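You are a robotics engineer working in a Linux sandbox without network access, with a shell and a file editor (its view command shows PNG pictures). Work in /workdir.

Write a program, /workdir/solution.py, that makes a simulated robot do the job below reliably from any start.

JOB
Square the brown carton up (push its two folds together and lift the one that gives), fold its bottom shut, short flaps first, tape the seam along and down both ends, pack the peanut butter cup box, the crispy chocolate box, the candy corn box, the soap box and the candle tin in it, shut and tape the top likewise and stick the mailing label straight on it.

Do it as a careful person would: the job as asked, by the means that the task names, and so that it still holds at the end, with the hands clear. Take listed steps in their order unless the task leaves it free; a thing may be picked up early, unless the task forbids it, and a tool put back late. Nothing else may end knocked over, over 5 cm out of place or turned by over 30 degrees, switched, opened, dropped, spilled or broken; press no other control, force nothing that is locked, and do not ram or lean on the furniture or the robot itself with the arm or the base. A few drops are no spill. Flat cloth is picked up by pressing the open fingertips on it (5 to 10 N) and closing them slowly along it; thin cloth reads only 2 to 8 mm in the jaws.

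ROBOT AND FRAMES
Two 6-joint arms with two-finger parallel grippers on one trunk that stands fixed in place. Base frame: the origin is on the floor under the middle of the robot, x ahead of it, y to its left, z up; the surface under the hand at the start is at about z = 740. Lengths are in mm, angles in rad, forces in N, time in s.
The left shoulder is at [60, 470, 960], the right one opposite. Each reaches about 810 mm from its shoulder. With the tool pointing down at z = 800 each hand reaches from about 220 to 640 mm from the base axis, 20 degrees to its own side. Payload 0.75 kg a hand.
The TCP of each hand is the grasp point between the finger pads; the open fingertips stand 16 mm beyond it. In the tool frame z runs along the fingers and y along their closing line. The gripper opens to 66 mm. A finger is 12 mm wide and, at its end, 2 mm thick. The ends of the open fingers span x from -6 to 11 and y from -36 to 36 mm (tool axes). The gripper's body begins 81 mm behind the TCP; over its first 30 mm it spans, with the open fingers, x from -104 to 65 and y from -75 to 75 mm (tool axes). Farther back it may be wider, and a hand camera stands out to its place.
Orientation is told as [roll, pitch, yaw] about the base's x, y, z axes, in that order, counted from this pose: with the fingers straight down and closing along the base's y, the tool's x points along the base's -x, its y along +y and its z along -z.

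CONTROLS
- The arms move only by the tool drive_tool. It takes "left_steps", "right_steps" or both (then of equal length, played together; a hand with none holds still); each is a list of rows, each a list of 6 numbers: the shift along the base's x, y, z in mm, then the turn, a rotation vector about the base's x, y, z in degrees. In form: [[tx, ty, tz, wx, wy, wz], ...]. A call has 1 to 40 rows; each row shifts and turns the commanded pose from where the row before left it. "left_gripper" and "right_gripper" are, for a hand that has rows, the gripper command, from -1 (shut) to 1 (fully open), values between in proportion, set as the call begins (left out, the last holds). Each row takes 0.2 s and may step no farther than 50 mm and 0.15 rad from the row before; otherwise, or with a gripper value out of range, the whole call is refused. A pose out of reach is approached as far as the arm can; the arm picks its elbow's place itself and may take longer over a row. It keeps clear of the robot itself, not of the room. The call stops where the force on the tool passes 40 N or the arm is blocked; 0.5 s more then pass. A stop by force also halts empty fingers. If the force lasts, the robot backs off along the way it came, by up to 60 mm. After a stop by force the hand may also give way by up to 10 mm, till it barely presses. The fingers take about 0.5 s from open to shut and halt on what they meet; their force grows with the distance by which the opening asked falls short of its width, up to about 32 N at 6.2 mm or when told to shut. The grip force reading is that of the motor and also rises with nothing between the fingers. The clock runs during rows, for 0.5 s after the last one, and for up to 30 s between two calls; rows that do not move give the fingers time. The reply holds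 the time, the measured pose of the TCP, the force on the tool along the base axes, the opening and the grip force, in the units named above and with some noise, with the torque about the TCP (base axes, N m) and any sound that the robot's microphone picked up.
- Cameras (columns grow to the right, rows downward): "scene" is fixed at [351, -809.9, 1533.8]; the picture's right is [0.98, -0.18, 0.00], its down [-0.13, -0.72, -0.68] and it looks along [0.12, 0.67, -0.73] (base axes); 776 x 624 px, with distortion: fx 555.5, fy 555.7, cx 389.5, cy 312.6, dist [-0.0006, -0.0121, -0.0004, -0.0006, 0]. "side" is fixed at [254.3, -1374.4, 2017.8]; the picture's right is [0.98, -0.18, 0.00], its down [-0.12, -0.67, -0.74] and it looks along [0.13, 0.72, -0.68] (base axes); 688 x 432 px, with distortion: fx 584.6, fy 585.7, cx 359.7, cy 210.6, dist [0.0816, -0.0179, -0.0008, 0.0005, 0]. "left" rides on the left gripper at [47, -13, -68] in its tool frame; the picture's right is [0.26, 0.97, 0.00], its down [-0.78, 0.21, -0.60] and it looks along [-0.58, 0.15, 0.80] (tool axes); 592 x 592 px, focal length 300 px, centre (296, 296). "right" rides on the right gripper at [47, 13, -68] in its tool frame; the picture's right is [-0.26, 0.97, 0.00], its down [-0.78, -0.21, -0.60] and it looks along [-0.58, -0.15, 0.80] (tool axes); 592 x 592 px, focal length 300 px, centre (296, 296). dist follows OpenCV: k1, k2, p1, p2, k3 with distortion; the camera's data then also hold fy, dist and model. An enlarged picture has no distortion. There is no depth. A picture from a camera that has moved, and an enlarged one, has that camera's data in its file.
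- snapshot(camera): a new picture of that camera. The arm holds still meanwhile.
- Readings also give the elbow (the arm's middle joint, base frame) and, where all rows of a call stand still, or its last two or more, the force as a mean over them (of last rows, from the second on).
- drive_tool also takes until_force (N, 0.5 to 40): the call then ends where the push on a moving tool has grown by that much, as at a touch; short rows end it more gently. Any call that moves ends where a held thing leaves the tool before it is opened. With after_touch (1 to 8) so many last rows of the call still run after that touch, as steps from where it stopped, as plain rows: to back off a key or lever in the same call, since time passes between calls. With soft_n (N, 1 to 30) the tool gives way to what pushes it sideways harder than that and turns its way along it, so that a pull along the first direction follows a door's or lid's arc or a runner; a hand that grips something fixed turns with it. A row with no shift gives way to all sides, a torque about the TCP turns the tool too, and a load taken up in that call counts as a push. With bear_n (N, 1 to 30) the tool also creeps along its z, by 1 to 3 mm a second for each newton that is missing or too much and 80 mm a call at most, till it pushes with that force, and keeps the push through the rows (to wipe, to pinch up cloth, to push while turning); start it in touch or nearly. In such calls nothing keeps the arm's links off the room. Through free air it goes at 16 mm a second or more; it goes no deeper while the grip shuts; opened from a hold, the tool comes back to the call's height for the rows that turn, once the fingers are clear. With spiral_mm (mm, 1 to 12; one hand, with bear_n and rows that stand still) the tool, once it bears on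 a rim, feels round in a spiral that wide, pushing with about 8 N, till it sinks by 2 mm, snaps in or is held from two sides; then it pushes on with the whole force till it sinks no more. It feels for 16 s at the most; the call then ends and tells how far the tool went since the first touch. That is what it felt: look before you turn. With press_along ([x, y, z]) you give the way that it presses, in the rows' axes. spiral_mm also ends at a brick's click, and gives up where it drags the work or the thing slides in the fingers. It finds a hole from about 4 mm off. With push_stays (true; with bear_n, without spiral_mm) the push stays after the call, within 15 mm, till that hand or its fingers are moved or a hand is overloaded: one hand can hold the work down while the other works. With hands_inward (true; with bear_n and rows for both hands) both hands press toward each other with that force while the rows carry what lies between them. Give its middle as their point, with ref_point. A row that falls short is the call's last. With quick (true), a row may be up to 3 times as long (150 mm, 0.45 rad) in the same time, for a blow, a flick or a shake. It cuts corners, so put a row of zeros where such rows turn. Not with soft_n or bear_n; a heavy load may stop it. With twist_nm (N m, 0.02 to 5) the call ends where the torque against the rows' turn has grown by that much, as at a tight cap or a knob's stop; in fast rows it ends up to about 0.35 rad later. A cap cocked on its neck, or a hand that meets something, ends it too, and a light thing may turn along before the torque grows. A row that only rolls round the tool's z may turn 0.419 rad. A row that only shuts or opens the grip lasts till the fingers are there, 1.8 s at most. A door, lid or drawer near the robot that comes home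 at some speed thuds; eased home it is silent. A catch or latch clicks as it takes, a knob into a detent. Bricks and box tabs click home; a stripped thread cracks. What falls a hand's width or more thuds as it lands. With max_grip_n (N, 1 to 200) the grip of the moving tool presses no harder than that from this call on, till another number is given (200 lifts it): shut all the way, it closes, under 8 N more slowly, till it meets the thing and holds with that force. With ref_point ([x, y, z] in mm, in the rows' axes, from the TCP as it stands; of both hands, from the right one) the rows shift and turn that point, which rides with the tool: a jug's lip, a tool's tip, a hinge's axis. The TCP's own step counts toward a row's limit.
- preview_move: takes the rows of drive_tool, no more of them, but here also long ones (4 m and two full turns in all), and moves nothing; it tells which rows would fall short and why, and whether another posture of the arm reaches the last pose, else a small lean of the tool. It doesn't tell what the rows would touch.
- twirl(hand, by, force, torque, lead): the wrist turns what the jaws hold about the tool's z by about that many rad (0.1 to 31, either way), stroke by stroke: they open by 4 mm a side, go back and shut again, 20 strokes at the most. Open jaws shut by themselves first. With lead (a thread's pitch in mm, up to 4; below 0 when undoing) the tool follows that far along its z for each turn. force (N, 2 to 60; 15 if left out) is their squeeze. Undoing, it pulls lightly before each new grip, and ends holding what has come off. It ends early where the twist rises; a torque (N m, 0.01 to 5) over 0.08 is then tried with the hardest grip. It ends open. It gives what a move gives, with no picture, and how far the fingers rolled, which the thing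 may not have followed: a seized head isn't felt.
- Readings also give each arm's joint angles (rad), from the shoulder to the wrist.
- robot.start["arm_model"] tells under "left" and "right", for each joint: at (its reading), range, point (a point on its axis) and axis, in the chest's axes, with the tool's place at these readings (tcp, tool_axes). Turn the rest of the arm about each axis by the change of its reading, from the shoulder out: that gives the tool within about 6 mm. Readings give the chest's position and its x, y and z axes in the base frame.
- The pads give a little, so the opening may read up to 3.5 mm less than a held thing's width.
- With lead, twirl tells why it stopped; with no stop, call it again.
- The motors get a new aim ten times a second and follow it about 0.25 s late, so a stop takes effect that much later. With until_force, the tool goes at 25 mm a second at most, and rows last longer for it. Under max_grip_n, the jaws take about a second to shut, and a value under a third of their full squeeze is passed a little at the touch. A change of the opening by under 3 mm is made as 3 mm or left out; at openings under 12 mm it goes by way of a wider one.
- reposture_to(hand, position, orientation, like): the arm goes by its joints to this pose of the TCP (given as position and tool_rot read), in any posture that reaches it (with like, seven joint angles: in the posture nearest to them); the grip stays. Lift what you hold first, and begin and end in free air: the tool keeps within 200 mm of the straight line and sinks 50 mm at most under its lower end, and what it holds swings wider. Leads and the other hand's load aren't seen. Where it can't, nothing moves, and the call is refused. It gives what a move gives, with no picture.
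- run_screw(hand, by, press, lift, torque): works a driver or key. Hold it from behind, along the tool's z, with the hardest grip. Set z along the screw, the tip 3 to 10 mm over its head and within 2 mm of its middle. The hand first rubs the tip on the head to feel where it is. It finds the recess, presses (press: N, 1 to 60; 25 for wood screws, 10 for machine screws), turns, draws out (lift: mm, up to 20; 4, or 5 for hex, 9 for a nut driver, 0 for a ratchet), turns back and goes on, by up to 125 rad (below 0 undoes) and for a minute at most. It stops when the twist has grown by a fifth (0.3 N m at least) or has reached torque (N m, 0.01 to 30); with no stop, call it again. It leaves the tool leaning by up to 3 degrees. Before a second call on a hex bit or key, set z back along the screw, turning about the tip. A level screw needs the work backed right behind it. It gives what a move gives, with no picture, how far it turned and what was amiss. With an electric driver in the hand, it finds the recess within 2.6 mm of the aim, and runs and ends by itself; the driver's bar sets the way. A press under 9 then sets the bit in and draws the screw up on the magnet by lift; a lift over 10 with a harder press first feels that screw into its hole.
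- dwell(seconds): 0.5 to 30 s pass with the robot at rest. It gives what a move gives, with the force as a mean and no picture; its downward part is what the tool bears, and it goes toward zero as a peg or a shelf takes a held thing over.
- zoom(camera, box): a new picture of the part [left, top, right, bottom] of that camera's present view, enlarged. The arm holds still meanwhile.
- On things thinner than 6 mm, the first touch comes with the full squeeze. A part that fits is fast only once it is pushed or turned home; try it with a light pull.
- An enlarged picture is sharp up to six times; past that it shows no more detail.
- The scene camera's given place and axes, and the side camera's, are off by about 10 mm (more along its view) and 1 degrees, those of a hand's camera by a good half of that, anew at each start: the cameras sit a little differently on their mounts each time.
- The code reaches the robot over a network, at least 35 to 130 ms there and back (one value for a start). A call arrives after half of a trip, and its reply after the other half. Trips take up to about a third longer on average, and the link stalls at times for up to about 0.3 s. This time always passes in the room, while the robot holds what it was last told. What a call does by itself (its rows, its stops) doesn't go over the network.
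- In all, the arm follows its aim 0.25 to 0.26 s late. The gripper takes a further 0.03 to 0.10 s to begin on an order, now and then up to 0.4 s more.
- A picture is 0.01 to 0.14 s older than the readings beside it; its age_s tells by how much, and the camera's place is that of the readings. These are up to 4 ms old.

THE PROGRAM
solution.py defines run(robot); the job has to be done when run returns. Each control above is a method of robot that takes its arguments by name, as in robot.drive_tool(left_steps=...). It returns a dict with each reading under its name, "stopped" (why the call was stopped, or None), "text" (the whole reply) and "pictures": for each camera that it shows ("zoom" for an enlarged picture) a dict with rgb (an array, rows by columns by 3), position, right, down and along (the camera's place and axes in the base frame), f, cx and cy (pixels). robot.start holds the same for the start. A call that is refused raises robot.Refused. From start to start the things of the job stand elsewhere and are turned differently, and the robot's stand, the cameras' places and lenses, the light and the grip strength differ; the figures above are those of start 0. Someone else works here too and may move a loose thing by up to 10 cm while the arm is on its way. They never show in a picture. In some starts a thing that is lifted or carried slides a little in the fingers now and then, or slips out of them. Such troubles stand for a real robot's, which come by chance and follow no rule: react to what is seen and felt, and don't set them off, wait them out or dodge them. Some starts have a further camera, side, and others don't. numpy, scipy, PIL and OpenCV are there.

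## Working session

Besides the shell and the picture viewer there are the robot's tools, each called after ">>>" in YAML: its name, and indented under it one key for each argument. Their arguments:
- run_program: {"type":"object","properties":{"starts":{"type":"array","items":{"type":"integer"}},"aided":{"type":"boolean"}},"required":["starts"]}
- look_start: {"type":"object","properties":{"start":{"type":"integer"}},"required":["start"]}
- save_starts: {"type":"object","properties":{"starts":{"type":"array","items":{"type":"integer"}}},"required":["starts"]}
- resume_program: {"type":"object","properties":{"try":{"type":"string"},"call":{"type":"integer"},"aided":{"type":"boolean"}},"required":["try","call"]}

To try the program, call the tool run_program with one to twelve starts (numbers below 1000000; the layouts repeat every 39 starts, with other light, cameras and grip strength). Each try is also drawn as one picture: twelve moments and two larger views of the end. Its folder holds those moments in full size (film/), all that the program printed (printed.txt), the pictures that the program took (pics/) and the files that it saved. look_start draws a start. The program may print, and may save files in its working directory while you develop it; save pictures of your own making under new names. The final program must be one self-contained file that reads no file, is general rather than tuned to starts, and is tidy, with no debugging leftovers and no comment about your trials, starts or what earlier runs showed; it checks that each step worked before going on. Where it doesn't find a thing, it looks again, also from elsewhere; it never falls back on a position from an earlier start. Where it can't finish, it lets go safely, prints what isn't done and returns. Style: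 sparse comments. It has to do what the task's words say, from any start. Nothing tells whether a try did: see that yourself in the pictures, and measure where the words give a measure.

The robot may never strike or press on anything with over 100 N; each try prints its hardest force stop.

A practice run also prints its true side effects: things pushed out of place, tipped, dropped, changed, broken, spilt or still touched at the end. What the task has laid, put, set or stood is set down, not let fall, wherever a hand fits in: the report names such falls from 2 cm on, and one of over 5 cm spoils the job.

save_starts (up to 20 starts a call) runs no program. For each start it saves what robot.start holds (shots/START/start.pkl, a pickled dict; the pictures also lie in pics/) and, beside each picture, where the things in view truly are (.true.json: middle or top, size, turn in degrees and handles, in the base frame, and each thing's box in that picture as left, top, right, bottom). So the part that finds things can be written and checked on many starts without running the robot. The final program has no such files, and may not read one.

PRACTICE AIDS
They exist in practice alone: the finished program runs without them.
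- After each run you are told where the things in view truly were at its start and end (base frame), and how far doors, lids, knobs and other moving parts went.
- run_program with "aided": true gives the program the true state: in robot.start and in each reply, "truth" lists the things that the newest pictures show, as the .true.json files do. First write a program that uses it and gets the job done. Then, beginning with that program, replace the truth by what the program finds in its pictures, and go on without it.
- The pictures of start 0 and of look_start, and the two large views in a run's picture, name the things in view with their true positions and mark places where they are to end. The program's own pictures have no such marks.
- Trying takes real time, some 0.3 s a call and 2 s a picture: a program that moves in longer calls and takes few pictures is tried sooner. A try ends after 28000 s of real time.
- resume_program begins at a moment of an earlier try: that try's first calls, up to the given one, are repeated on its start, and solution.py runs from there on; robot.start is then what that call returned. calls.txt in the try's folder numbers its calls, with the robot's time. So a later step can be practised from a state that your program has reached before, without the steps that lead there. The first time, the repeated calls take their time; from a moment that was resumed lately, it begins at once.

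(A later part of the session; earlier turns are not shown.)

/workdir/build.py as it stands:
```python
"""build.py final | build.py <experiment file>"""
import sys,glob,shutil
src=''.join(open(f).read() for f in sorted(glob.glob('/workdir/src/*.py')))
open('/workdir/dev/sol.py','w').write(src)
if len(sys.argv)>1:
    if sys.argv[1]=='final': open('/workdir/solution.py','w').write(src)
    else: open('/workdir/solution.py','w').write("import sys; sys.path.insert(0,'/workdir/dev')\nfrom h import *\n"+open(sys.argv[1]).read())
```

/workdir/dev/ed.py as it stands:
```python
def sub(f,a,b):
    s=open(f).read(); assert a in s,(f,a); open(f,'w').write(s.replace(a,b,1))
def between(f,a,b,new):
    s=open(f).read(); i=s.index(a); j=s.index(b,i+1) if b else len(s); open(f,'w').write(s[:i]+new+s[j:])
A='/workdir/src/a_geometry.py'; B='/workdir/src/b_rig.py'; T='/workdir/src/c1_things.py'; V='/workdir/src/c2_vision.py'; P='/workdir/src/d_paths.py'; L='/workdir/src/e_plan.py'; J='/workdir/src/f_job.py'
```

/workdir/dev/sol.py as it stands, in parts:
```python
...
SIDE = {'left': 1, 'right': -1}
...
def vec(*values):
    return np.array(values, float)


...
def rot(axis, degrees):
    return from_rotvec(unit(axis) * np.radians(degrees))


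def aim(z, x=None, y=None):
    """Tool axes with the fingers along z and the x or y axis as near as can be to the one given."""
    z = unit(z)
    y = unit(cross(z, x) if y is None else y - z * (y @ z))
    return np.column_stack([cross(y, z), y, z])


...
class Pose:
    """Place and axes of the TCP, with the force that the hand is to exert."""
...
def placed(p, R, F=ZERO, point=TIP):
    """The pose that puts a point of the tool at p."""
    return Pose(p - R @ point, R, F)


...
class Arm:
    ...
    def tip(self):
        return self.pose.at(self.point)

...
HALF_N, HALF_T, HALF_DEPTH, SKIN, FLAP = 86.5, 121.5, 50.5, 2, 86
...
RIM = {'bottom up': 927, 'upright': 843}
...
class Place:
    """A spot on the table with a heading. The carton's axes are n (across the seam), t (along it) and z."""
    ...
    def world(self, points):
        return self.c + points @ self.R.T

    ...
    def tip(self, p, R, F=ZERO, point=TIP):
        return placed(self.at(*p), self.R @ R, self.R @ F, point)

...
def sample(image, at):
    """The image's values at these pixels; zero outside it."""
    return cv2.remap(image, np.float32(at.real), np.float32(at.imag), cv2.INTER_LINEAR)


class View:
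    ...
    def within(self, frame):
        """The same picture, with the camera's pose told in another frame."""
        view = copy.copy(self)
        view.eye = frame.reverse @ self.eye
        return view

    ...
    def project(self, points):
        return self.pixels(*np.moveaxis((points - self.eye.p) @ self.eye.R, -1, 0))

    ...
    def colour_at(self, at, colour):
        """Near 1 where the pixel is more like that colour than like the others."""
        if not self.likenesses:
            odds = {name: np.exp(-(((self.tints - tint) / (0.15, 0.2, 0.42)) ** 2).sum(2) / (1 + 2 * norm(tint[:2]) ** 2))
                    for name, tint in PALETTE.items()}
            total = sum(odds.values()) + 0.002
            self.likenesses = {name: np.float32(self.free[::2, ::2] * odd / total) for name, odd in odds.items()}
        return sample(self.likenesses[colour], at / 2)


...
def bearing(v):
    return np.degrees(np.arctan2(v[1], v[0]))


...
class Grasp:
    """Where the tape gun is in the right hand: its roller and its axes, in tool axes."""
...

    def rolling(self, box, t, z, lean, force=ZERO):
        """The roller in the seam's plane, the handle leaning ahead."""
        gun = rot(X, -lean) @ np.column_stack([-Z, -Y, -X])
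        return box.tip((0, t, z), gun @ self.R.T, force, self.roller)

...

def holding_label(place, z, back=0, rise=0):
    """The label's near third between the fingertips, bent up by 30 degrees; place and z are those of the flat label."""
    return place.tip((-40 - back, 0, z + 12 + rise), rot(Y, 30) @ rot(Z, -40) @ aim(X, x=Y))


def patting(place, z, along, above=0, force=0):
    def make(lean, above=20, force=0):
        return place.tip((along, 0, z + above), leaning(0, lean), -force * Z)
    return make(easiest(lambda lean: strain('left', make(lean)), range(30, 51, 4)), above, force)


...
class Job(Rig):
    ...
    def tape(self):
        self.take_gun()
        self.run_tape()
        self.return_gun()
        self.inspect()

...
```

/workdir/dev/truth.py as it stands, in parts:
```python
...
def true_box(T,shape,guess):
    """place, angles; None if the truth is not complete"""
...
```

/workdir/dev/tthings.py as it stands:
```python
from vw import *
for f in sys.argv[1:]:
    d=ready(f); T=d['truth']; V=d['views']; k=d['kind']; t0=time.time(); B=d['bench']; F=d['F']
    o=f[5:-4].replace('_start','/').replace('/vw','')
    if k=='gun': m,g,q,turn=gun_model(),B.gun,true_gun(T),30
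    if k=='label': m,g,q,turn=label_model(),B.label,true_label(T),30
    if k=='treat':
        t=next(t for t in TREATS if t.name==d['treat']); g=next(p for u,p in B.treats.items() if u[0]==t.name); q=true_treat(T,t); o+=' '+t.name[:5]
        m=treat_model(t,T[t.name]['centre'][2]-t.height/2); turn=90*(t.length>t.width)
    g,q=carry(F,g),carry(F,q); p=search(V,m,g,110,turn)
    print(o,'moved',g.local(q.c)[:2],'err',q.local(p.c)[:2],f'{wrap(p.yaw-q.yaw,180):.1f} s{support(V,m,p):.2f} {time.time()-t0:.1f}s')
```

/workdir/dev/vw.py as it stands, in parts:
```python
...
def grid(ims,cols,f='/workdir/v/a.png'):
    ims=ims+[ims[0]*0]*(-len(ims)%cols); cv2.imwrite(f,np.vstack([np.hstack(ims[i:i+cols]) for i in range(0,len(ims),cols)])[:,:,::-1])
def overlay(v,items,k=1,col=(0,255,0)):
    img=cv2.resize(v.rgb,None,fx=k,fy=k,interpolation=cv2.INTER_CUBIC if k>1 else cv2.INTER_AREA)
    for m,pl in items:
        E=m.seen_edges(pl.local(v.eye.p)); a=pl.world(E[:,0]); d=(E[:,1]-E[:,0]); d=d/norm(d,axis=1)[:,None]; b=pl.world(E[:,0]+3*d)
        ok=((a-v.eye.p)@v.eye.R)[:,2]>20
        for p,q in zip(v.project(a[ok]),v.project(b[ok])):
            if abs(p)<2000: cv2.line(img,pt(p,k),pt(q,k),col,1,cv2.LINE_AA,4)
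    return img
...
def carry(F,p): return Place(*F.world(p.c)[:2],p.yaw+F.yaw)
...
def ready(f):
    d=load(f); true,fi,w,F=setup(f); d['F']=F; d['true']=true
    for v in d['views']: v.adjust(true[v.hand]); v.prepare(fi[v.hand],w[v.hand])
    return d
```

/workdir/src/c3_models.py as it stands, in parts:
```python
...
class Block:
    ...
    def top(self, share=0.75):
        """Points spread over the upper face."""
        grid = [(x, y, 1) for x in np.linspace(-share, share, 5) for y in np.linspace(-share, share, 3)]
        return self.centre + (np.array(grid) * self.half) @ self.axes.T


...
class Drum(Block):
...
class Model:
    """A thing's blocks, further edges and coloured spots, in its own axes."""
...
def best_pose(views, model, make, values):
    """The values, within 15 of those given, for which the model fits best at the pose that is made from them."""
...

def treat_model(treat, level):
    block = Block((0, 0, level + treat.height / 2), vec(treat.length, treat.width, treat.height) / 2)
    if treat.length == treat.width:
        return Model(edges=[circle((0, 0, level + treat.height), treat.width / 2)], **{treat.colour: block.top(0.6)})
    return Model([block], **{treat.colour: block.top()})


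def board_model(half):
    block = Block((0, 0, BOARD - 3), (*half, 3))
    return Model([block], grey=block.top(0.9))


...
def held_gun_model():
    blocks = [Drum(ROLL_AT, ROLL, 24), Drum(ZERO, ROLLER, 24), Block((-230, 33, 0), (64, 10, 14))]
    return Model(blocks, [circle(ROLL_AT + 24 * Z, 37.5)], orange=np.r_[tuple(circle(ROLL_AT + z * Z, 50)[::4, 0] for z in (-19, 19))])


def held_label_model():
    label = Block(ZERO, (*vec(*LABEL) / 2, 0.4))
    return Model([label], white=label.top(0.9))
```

View /workdir/v/a.png

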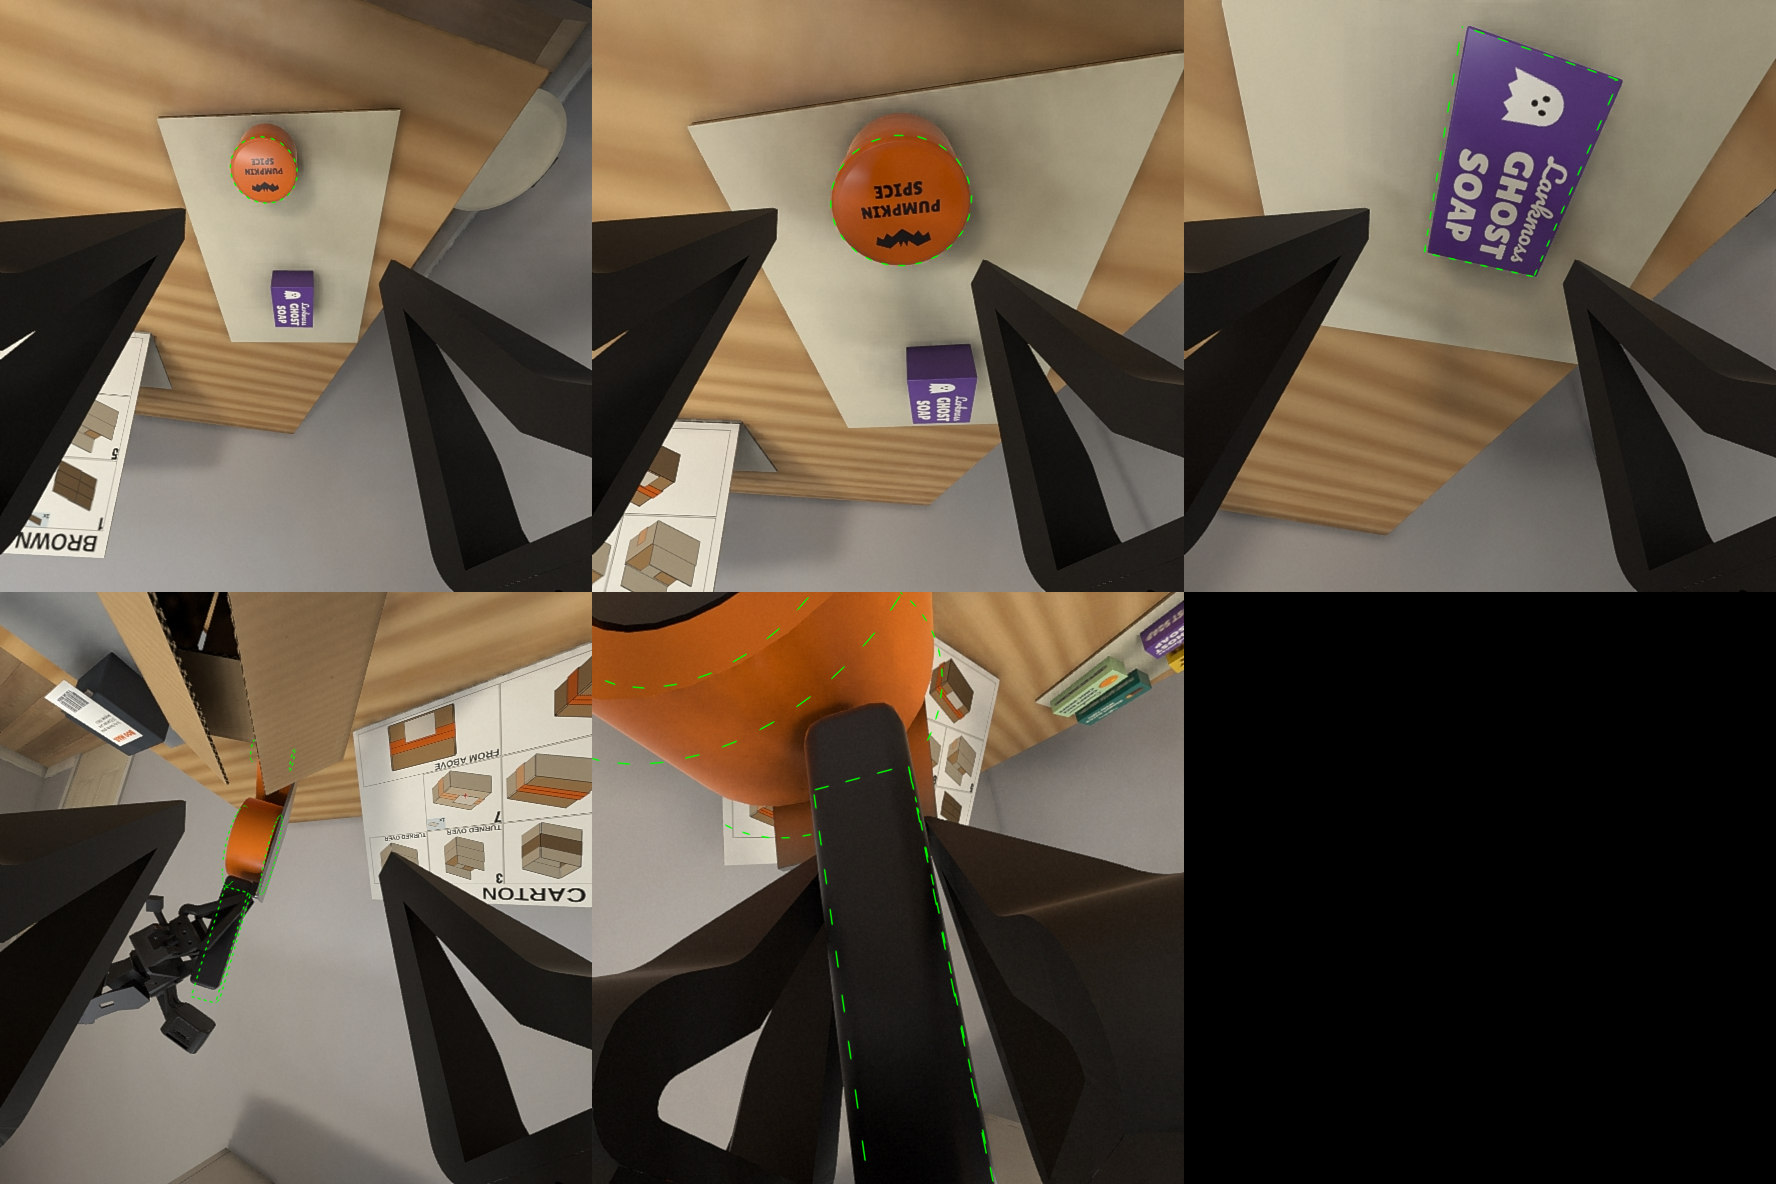

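```bash
cd /workdir && cat > /tmp/e.py <<'E'
from ed import *
M='/workdir/src/c3_models.py'; F='/workdir/src/e2_finding.py'
between(M,'def treat_model','def board_model','''def treat_model(treat, level):
    centre, half = (0, 0, level + treat.height / 2), vec(treat.length, treat.width, treat.height) / 2
    block = Drum(centre, *half[1:]) if treat.length == treat.width else Block(centre, half)
    return Model([block], **{treat.colour: block.top()})


''')
open(F,'a').write('''

def grasp_in(views, tool):
    def grasp(turn, x, z):
        return Grasp(0.6 * turn, vec(x, 0, z))
    values, share = best_pose(views, held_gun_model(), lambda *values: grasp(*values).gun(tool), vec(14, 6, 0))
    return grasp(*values), share
''')
sub(P,'''    def rolling(self''','''    def gun(self, tool):
        return tool @ Pose(self.roller, self.R)

    def rolling(self''')
E
./py /tmp/e.py; python3 build.py; ./py dev/tthings.py runs/099_start22/vw/30*_treat.pkl;  cat > dev/tgrasp.py <<'E'
from vw import *
ims=[]
for f in sys.argv[1:]:
    d=ready(f); V=d['views']; tool=V[1].tool; g=d['truth']['black tape gun']; F=d['F']
    c=(F.world(vec(*g['centre']))-tool.p)@tool.R; h=(F.world(vec(*g['handles'][0]))-tool.p)@tool.R
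    def res(x):
        G=Grasp(x[0],vec(x[1],0,x[2])); return np.r_[G.roller+G.R@vec(-141,50,0)-c,G.roller+G.R@vec(-235,33,0)-h,x[1:]*0.05]
    x=least_squares(res,[8,0,0]).x; Q=Grasp(x[0],vec(x[1],0,x[2]))
    for W in (V,V[:1],V[1:]):
        t0=time.time(); G,s=grasp_in(W,tool); print(f[5:],x,res(x)[[1,4]],'fit',G.pivot,G.slide,'roller err (gun axes)',(G.roller-Q.roller)@G.R,f'{s:.2f} {time.time()-t0:.1f}')
    G,s=grasp_in(V,tool)
    ims+=[overlay(V[0].within(G.gun(tool)),[(held_gun_model(),Place(0,0,0))],2)[250:842,200:792],overlay(V[1].within(G.gun(tool)),[(held_gun_model(),Place(0,0,0))])]
grid(ims[:6],3)
E
./py dev/tgrasp.py runs/099_start{22,35}/vw/*_grasp.pkl runs/098_start16/vw/*grasp.pkl
```

```text
099/22/304_treat candl moved [0. 0.] err [-0.  1.] 0.0 s0.77 0.0s
099/22/307_treat candl moved [0. 0.] err [0.1 1.3] 0.0 s0.80 0.0s
099_start22/vw/117_grasp.pkl [10.7  8.9  8.2] [ 0.1 -0. ] fit 10.5 [10.5  0.   9.5] roller err (gun axes) [2.  0.  1.1] 0.53 27.0
099_start22/vw/117_grasp.pkl [10.7  8.9  8.2] [ 0.1 -0. ] fit 10.5 [10.  0.  9.] roller err (gun axes) [1.3 0.  1.1] 0.40 13.3
099_start22/vw/117_grasp.pkl [10.7  8.9  8.2] [ 0.1 -0. ] fit 7.8 [10.   0.   6.5] roller err (gun axes) [-0.7  0.  11.5] 0.70 13.4
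099_start22/vw/378_grasp.pkl [10.1 10.2  8.1] [-0.  -0.8] fit 9.9 [12.  0. 10.] roller err (gun axes) [2.6 0.  0.8] 0.54 22.2
099_start22/vw/378_grasp.pkl [10.1 10.2  8.1] [-0.  -0.8] fit 9.9 [12.   0.  10.5] roller err (gun axes) [2.9 0.  0.5] 0.43 11.2
099_start22/vw/378_grasp.pkl [10.1 10.2  8.1] [-0.  -0.8] fit 10.2 [12.  0.  9.] roller err (gun axes) [1.9 0.  0.5] 0.74 10.7
099_start35/vw/159_grasp.pkl [10.   9.8  9.1] [-0.2 -0.7] fit 9.9 [9.5 0.  9. ] roller err (gun axes) [-0.3 -0.   0.3] 0.45 25.7
099_start35/vw/159_grasp.pkl [10.   9.8  9.1] [-0.2 -0.7] fit 9.9 [9.5 0.  9. ] roller err (gun axes) [-0.3 -0.   0.3] 0.39 11.5
099_start35/vw/159_grasp.pkl [10.   9.8  9.1] [-0.2 -0.7] fit 10.5 [11.   0.   7.5] roller err (gun axes) [-0.3  0.   0.5] 0.48 12.5
098_start16/vw/400_grasp.pkl [11.7  3.5  2.7] [0.5 0.5] fit 11.4 [4. 0. 4.] roller err (gun axes) [1.3 0.  0.6] 0.53 25.8
098_start16/vw/400_grasp.pkl [11.7  3.5  2.7] [0.5 0.5] fit 11.4 [4.  0.  4.5] roller err (gun axes) [1.6 0.  0.2] 0.44 14.0
098_start16/vw/400_grasp.pkl [11.7  3.5  2.7] [0.5 0.5] fit 11.4 [4.5 0.  2. ] roller err (gun axes) [0.1 0.  2.2] 0.76 13.5
```

View /workdir/v/a.png

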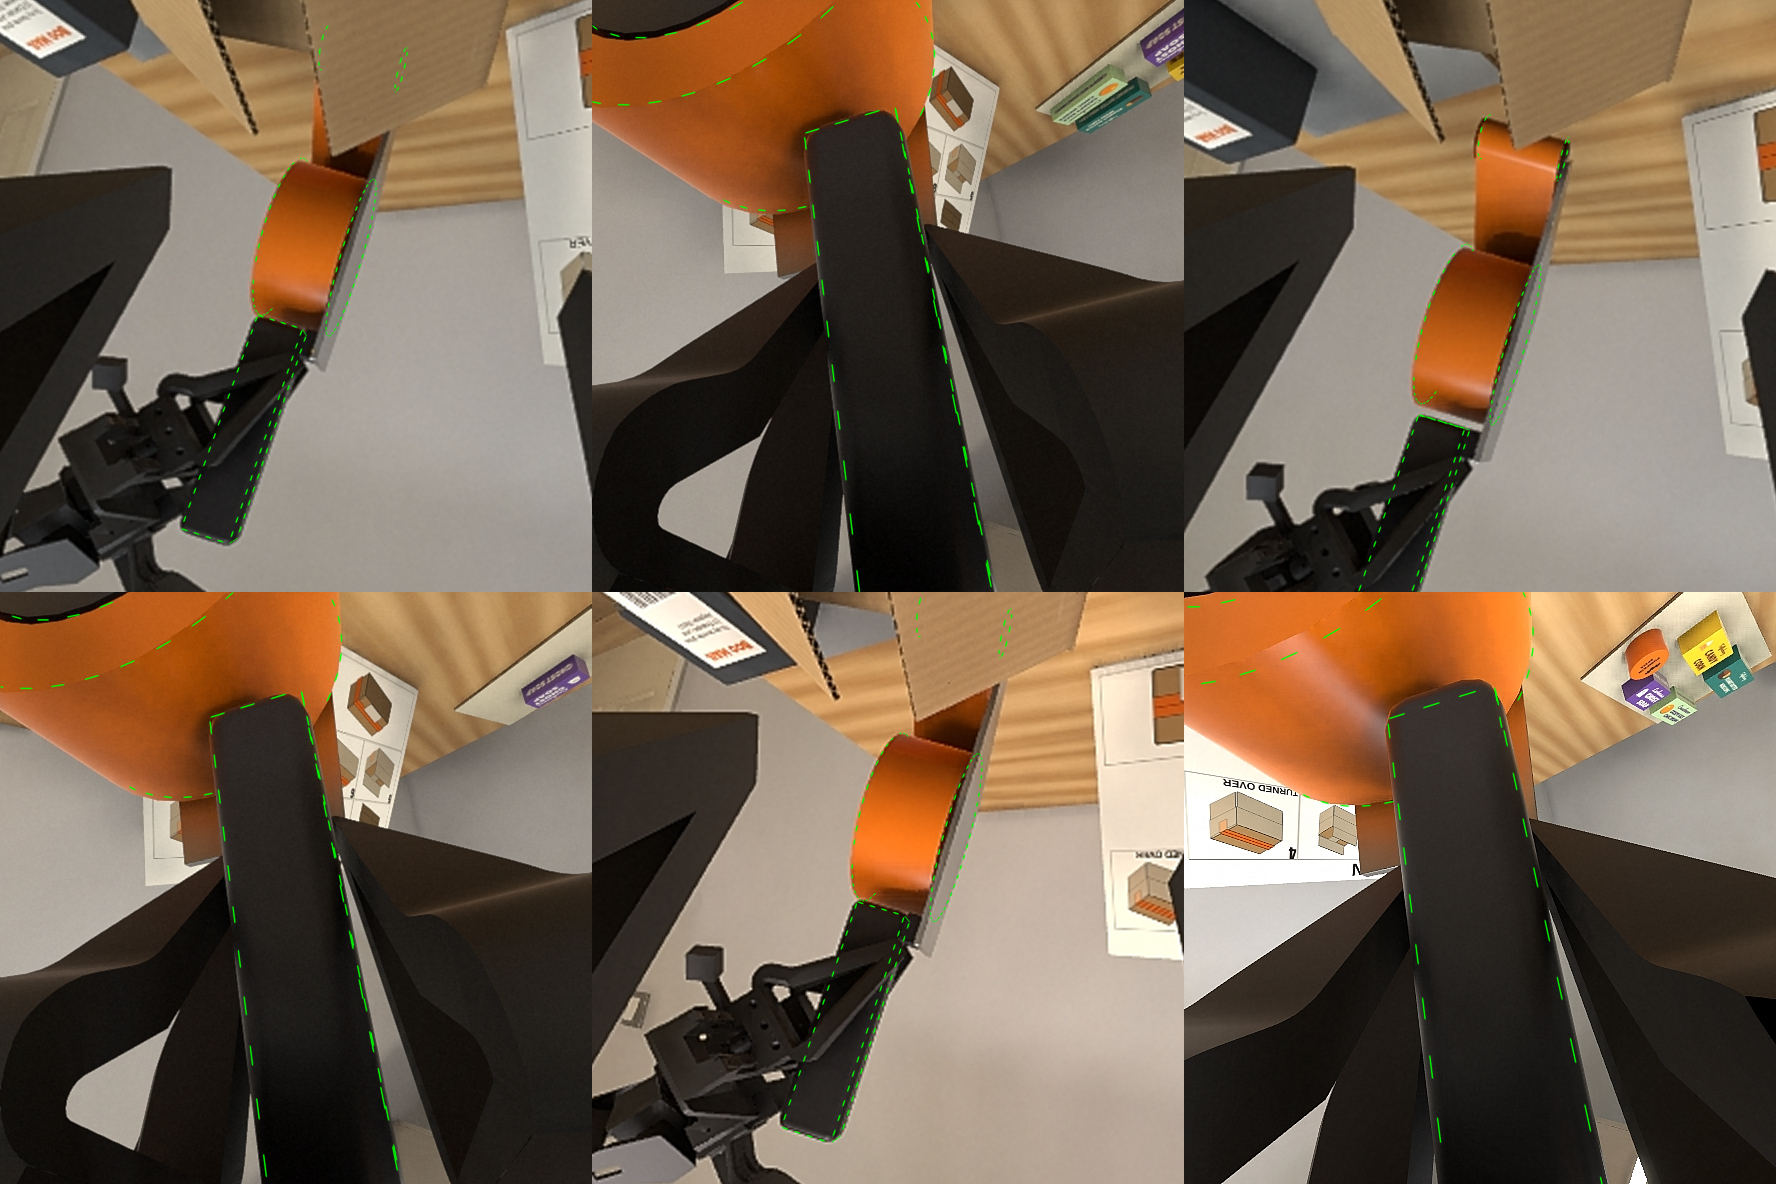

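```bash
cd /workdir && cat > /tmp/e.py <<'E'
from ed import *
M='/workdir/src/c3_models.py'; F='/workdir/src/e2_finding.py'
sub(V,"self.likenesses = {name: np.float32(self.free[::2, ::2] * odd / total) for name, odd in odds.items()}",
 "self.likenesses.update({name: np.float32(self.free[::2, ::2] * odd / total) for name, odd in odds.items()})")
between(P,'def holding_label','def patting','''ON_LABEL = placed(vec(-40, 0, 0), rot(Z, -40) @ aim(X, x=Y))


def holding_label(place, z, back=0, rise=0, hold=ON_LABEL):
    """The label's near third between the fingertips, bent up by 30 degrees; place and z are those of the flat label."""
    return place.tip((-40 - back, 0, z + 12 + rise), rot(Y, 30), point=-40 * X) @ hold


''')
open(F,'a').write('''

def hold_in(views, tool):
    """The tool's pose in the axes of the label that it holds."""
    def label(x, y, turn, droop):
        bent = placed(vec(-30, 0, 0), rot(Y, 0.8 * droop), point=-30 * X)
        return tool @ ON_LABEL.reverse @ Pose(vec(x, y, 0), rot(Z, turn)) @ bent
    values, share = best_pose(views, held_label_model(), label, np.zeros(4))
    return label(*values[:3], 0).reverse @ tool, share, values, label(*values)


def bare_spots(views, box, top):
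    """For the first end, the seam and the second end: how many of their spots show no tape."""
    wall = HALF_T + SKIN
    stretches = [(-Y, [(-wall, top - drop) for drop in (16, 30, 46)]), (Z, [(t, top) for t in range(-110, 111, 20)]),
                 (Y, [(wall, top - drop) for drop in (16, 30, 46)])]
    out = []
    for outward, spots in stretches:
        points = box.world(np.array([[(n, t, z) for n in (-12, 0, 12)] for t, z in spots]))
        facing = [view for view in views if (view.eye.p - points[0, 0]) @ box.R @ outward > 30]
        out.append(np.max([view.colour_at(view.project(points), 'orange').mean(1) for view in facing] + [np.zeros(len(spots))], 0))
    return out
''')
E
./py /tmp/e.py; python3 build.py; cat > /tmp/s.py <<'E'
from vw import *
np.set_printoptions(precision=2)
ims=[]
for f in ['runs/099_start22/vw/444_inhand.pkl','runs/098_start16/vw/468_inhand.pkl']:
    d=ready(f); V=d['views']; tool=V[1].tool; g=d['truth']['mailing label']; F=d['F']; t0=time.time()
    hold,s,x,L=hold_in(V,tool); print(x,s,L.p-F.world(vec(*g['centre'])),bearing(L.R[:,0]),g['yaw']+F.yaw,g['tilt'],time.time()-t0)
    ims+=[overlay(v.within(L),[(held_label_model(),Place(0,0,0))],0.8) for v in V]
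grid(ims,4)
for f in glob.glob('runs/099_start22/vw/1[67]*_carton.pkl')+glob.glob('runs/099_start22/vw/4*_carton.pkl')+glob.glob('runs/093_start16/vw/1[68]*_carton.pkl')+['runs/099_start22/vw/102_carton.pkl']:
    d=ready(f); box=carry(d['F'],true_box(d['truth'],d['shape'],d['guess'])[0]); print(f[5:],*bare_spots(d['views'],box,RIM[d['shape']]+2))
E
./py /tmp/s.py
```

```text
[-12.    9.5   3.5   7. ] 0.4676528165836145 [15.35 -9.5  18.97] 149.67925367401713 56.60440293061274 42 1.0414795875549316
[ 6.   5.   1.5 12.5] 0.6386561975385266 [-2.38  2.12  3.38] 142.48086726784686 52.14203676646281 42 1.0163869857788086
099_start22/vw/165_carton.pkl [0. 0. 0.] [0.53 0.65 0.82 0.9  0.93 0.87 0.7  0.45 0.38 0.48 0.63 0.84] [0.98 0.99 0.99]
099_start22/vw/178_carton.pkl [0.02 0.   0.91] [0.97 0.98 0.99 0.99 0.95 0.86 0.6  0.69 0.91 0.98 0.99 0.98] [0.99 0.99 0.99]
099_start22/vw/431_carton.pkl [0. 0. 0.] [0.58 0.61 0.73 0.79 0.81 0.73 0.59 0.44 0.42 0.4  0.57 0.8 ] [0.1  0.01 0.29]
099_start22/vw/463_carton.pkl [0. 0. 0.] [0.61 0.57 0.72 0.85 0.3  0.34 0.38 0.46 0.49 0.73 0.64 0.81] [0.02 0.01 0.33]
093_start16/vw/180_carton.pkl [0.88 0.88 0.91] [0.98 0.99 0.98 0.92 0.79 0.69 0.8  0.86 0.93 0.97 0.98 0.99] [0.99 0.99 0.57]
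093_start16/vw/168_carton.pkl [0. 0. 0.] [0.7  0.75 0.83 0.9  0.91 0.82 0.79 0.79 0.82 0.85 0.91 0.95] [0.95 0.96 0.34]
099_start22/vw/102_carton.pkl [0. 0. 0.] [0. 0. 0. 0. 0. 0. 0. 0. 0. 0. 0. 0.] [0.01 0.01 0.01]
```

View /workdir/v/a.png

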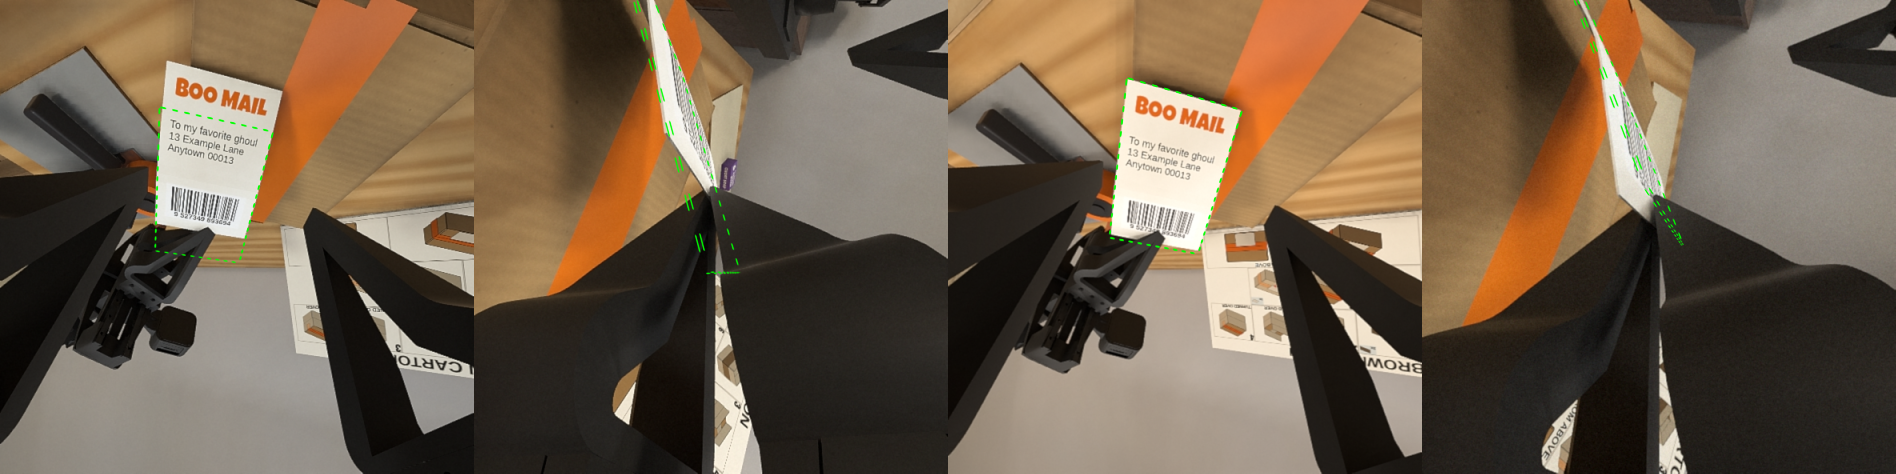

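```bash
cd /workdir && sed -i 's/label, np.zeros(4))/label, vec(6, 5, 0, 14))/' src/e2_finding.py && python3 build.py && cat > /tmp/s2.py <<'E'
from vw import *
np.set_printoptions(precision=2)
for f in ['runs/099_start22/vw/444_inhand.pkl','runs/098_start16/vw/468_inhand.pkl']:
    d=ready(f); V=d['views']; tool=V[1].tool; g=d['truth']['mailing label']; F=d['F']
    hold,s,x,L=hold_in(V,tool); print(x,s,L.p-F.world(vec(*g['centre'])),bearing(L.R[:,0])-90,g['yaw']+F.yaw)
for f in ['runs/099_start22/vw/178_carton.pkl','runs/093_start16/vw/180_carton.pkl']:
    d=ready(f); box=carry(d['F'],true_box(d['truth'],d['shape'],d['guess'])[0])
    for v in d['views']:
        s=SIDE[v.hand]; drops=np.arange(0,90,1.)
        P=box.world(np.array([[(0,s*124,929-x) for x in drops]])); r=sample(v.tints,v.project(P)/2)[0,:,0]
        on=drops[r>0.22]; print(f[5:],v.hand,on.min(),on.max(),len(on),r[::8])
for f in ['runs/099_start22/vw/188_carton.pkl','runs/093_start16/vw/190_carton.pkl']:
    d=ready(f); box=carry(d['F'],true_box(d['truth'],d['shape'],d['guess'])[0])
    for v in d['views']:
        s=SIDE[v.hand]; drops=np.arange(0,90,1.)
        P=box.world(np.array([[(52.5-x,s*124,828.5) for x in drops]])); r=sample(v.tints,v.project(P)/2)[0,:,0]
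        on=drops[r>0.22]; print(f[5:],v.hand,on.min(),on.max(),len(on))
for f in ['runs/099_start22/vw/431_carton.pkl']:
    d=ready(f); box=carry(d['F'],true_box(d['truth'],d['shape'],d['guess'])[0])
    for v in d['views']: print(sample(v.tints,v.project(box.world(np.array([[(n,t,845) for t in range(-110,111,20)] for n in(-12,50)])))/2)[...,0])
E
./py /tmp/s2.py
```

```text
[14.  11.   2.  14.5] 0.6388357344584249 [-2.52  1.    3.67] 58.11320287713929 56.60440293061274
[ 8.5  5.   1.5 13. ] 0.6527951666452352 [-3.95  3.41  1.98] 52.49066284729648 52.14203676646281
099_start22/vw/178_carton.pkl left 0.0 62.0 63 [0.29 0.43 0.44 0.44 0.44 0.44 0.44 0.39 0.17 0.11 0.1  0.1 ]
099_start22/vw/178_carton.pkl right 42.0 63.0 22 [0.21 0.03 0.04 0.04 0.05 0.15 0.42 0.43 0.22 0.06 0.05 0.04]
093_start16/vw/180_carton.pkl left 0.0 42.0 43 [0.28 0.39 0.42 0.42 0.42 0.32 0.1  0.08 0.1  0.07 0.08 0.08]
093_start16/vw/180_carton.pkl right 0.0 60.0 61 [0.3  0.43 0.45 0.45 0.43 0.46 0.43 0.36 0.13 0.07 0.07 0.07]
099_start22/vw/188_carton.pkl left 0.0 61.0 62
099_start22/vw/188_carton.pkl right 0.0 59.0 26
093_start16/vw/190_carton.pkl left 0.0 41.0 42
093_start16/vw/190_carton.pkl right 0.0 61.0 62
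[[ 0.41  0.4   0.4   0.41  0.4   0.41  0.41  0.41  0.41  0.4   0.4   0.4 ]
 [-0.01 -0.01 -0.01 -0.01 -0.01 -0.01 -0.01 -0.01 -0.01 -0.01 -0.01  0.  ]]
[[ 0.41  0.4   0.39  0.39  0.39  0.4   0.41  0.41  0.41  0.42  0.42  0.42]
 [-0.02 -0.01 -0.02 -0.02 -0.01 -0.01 -0.01 -0.01 -0.01 -0.01 -0.02 -0.01]]
```

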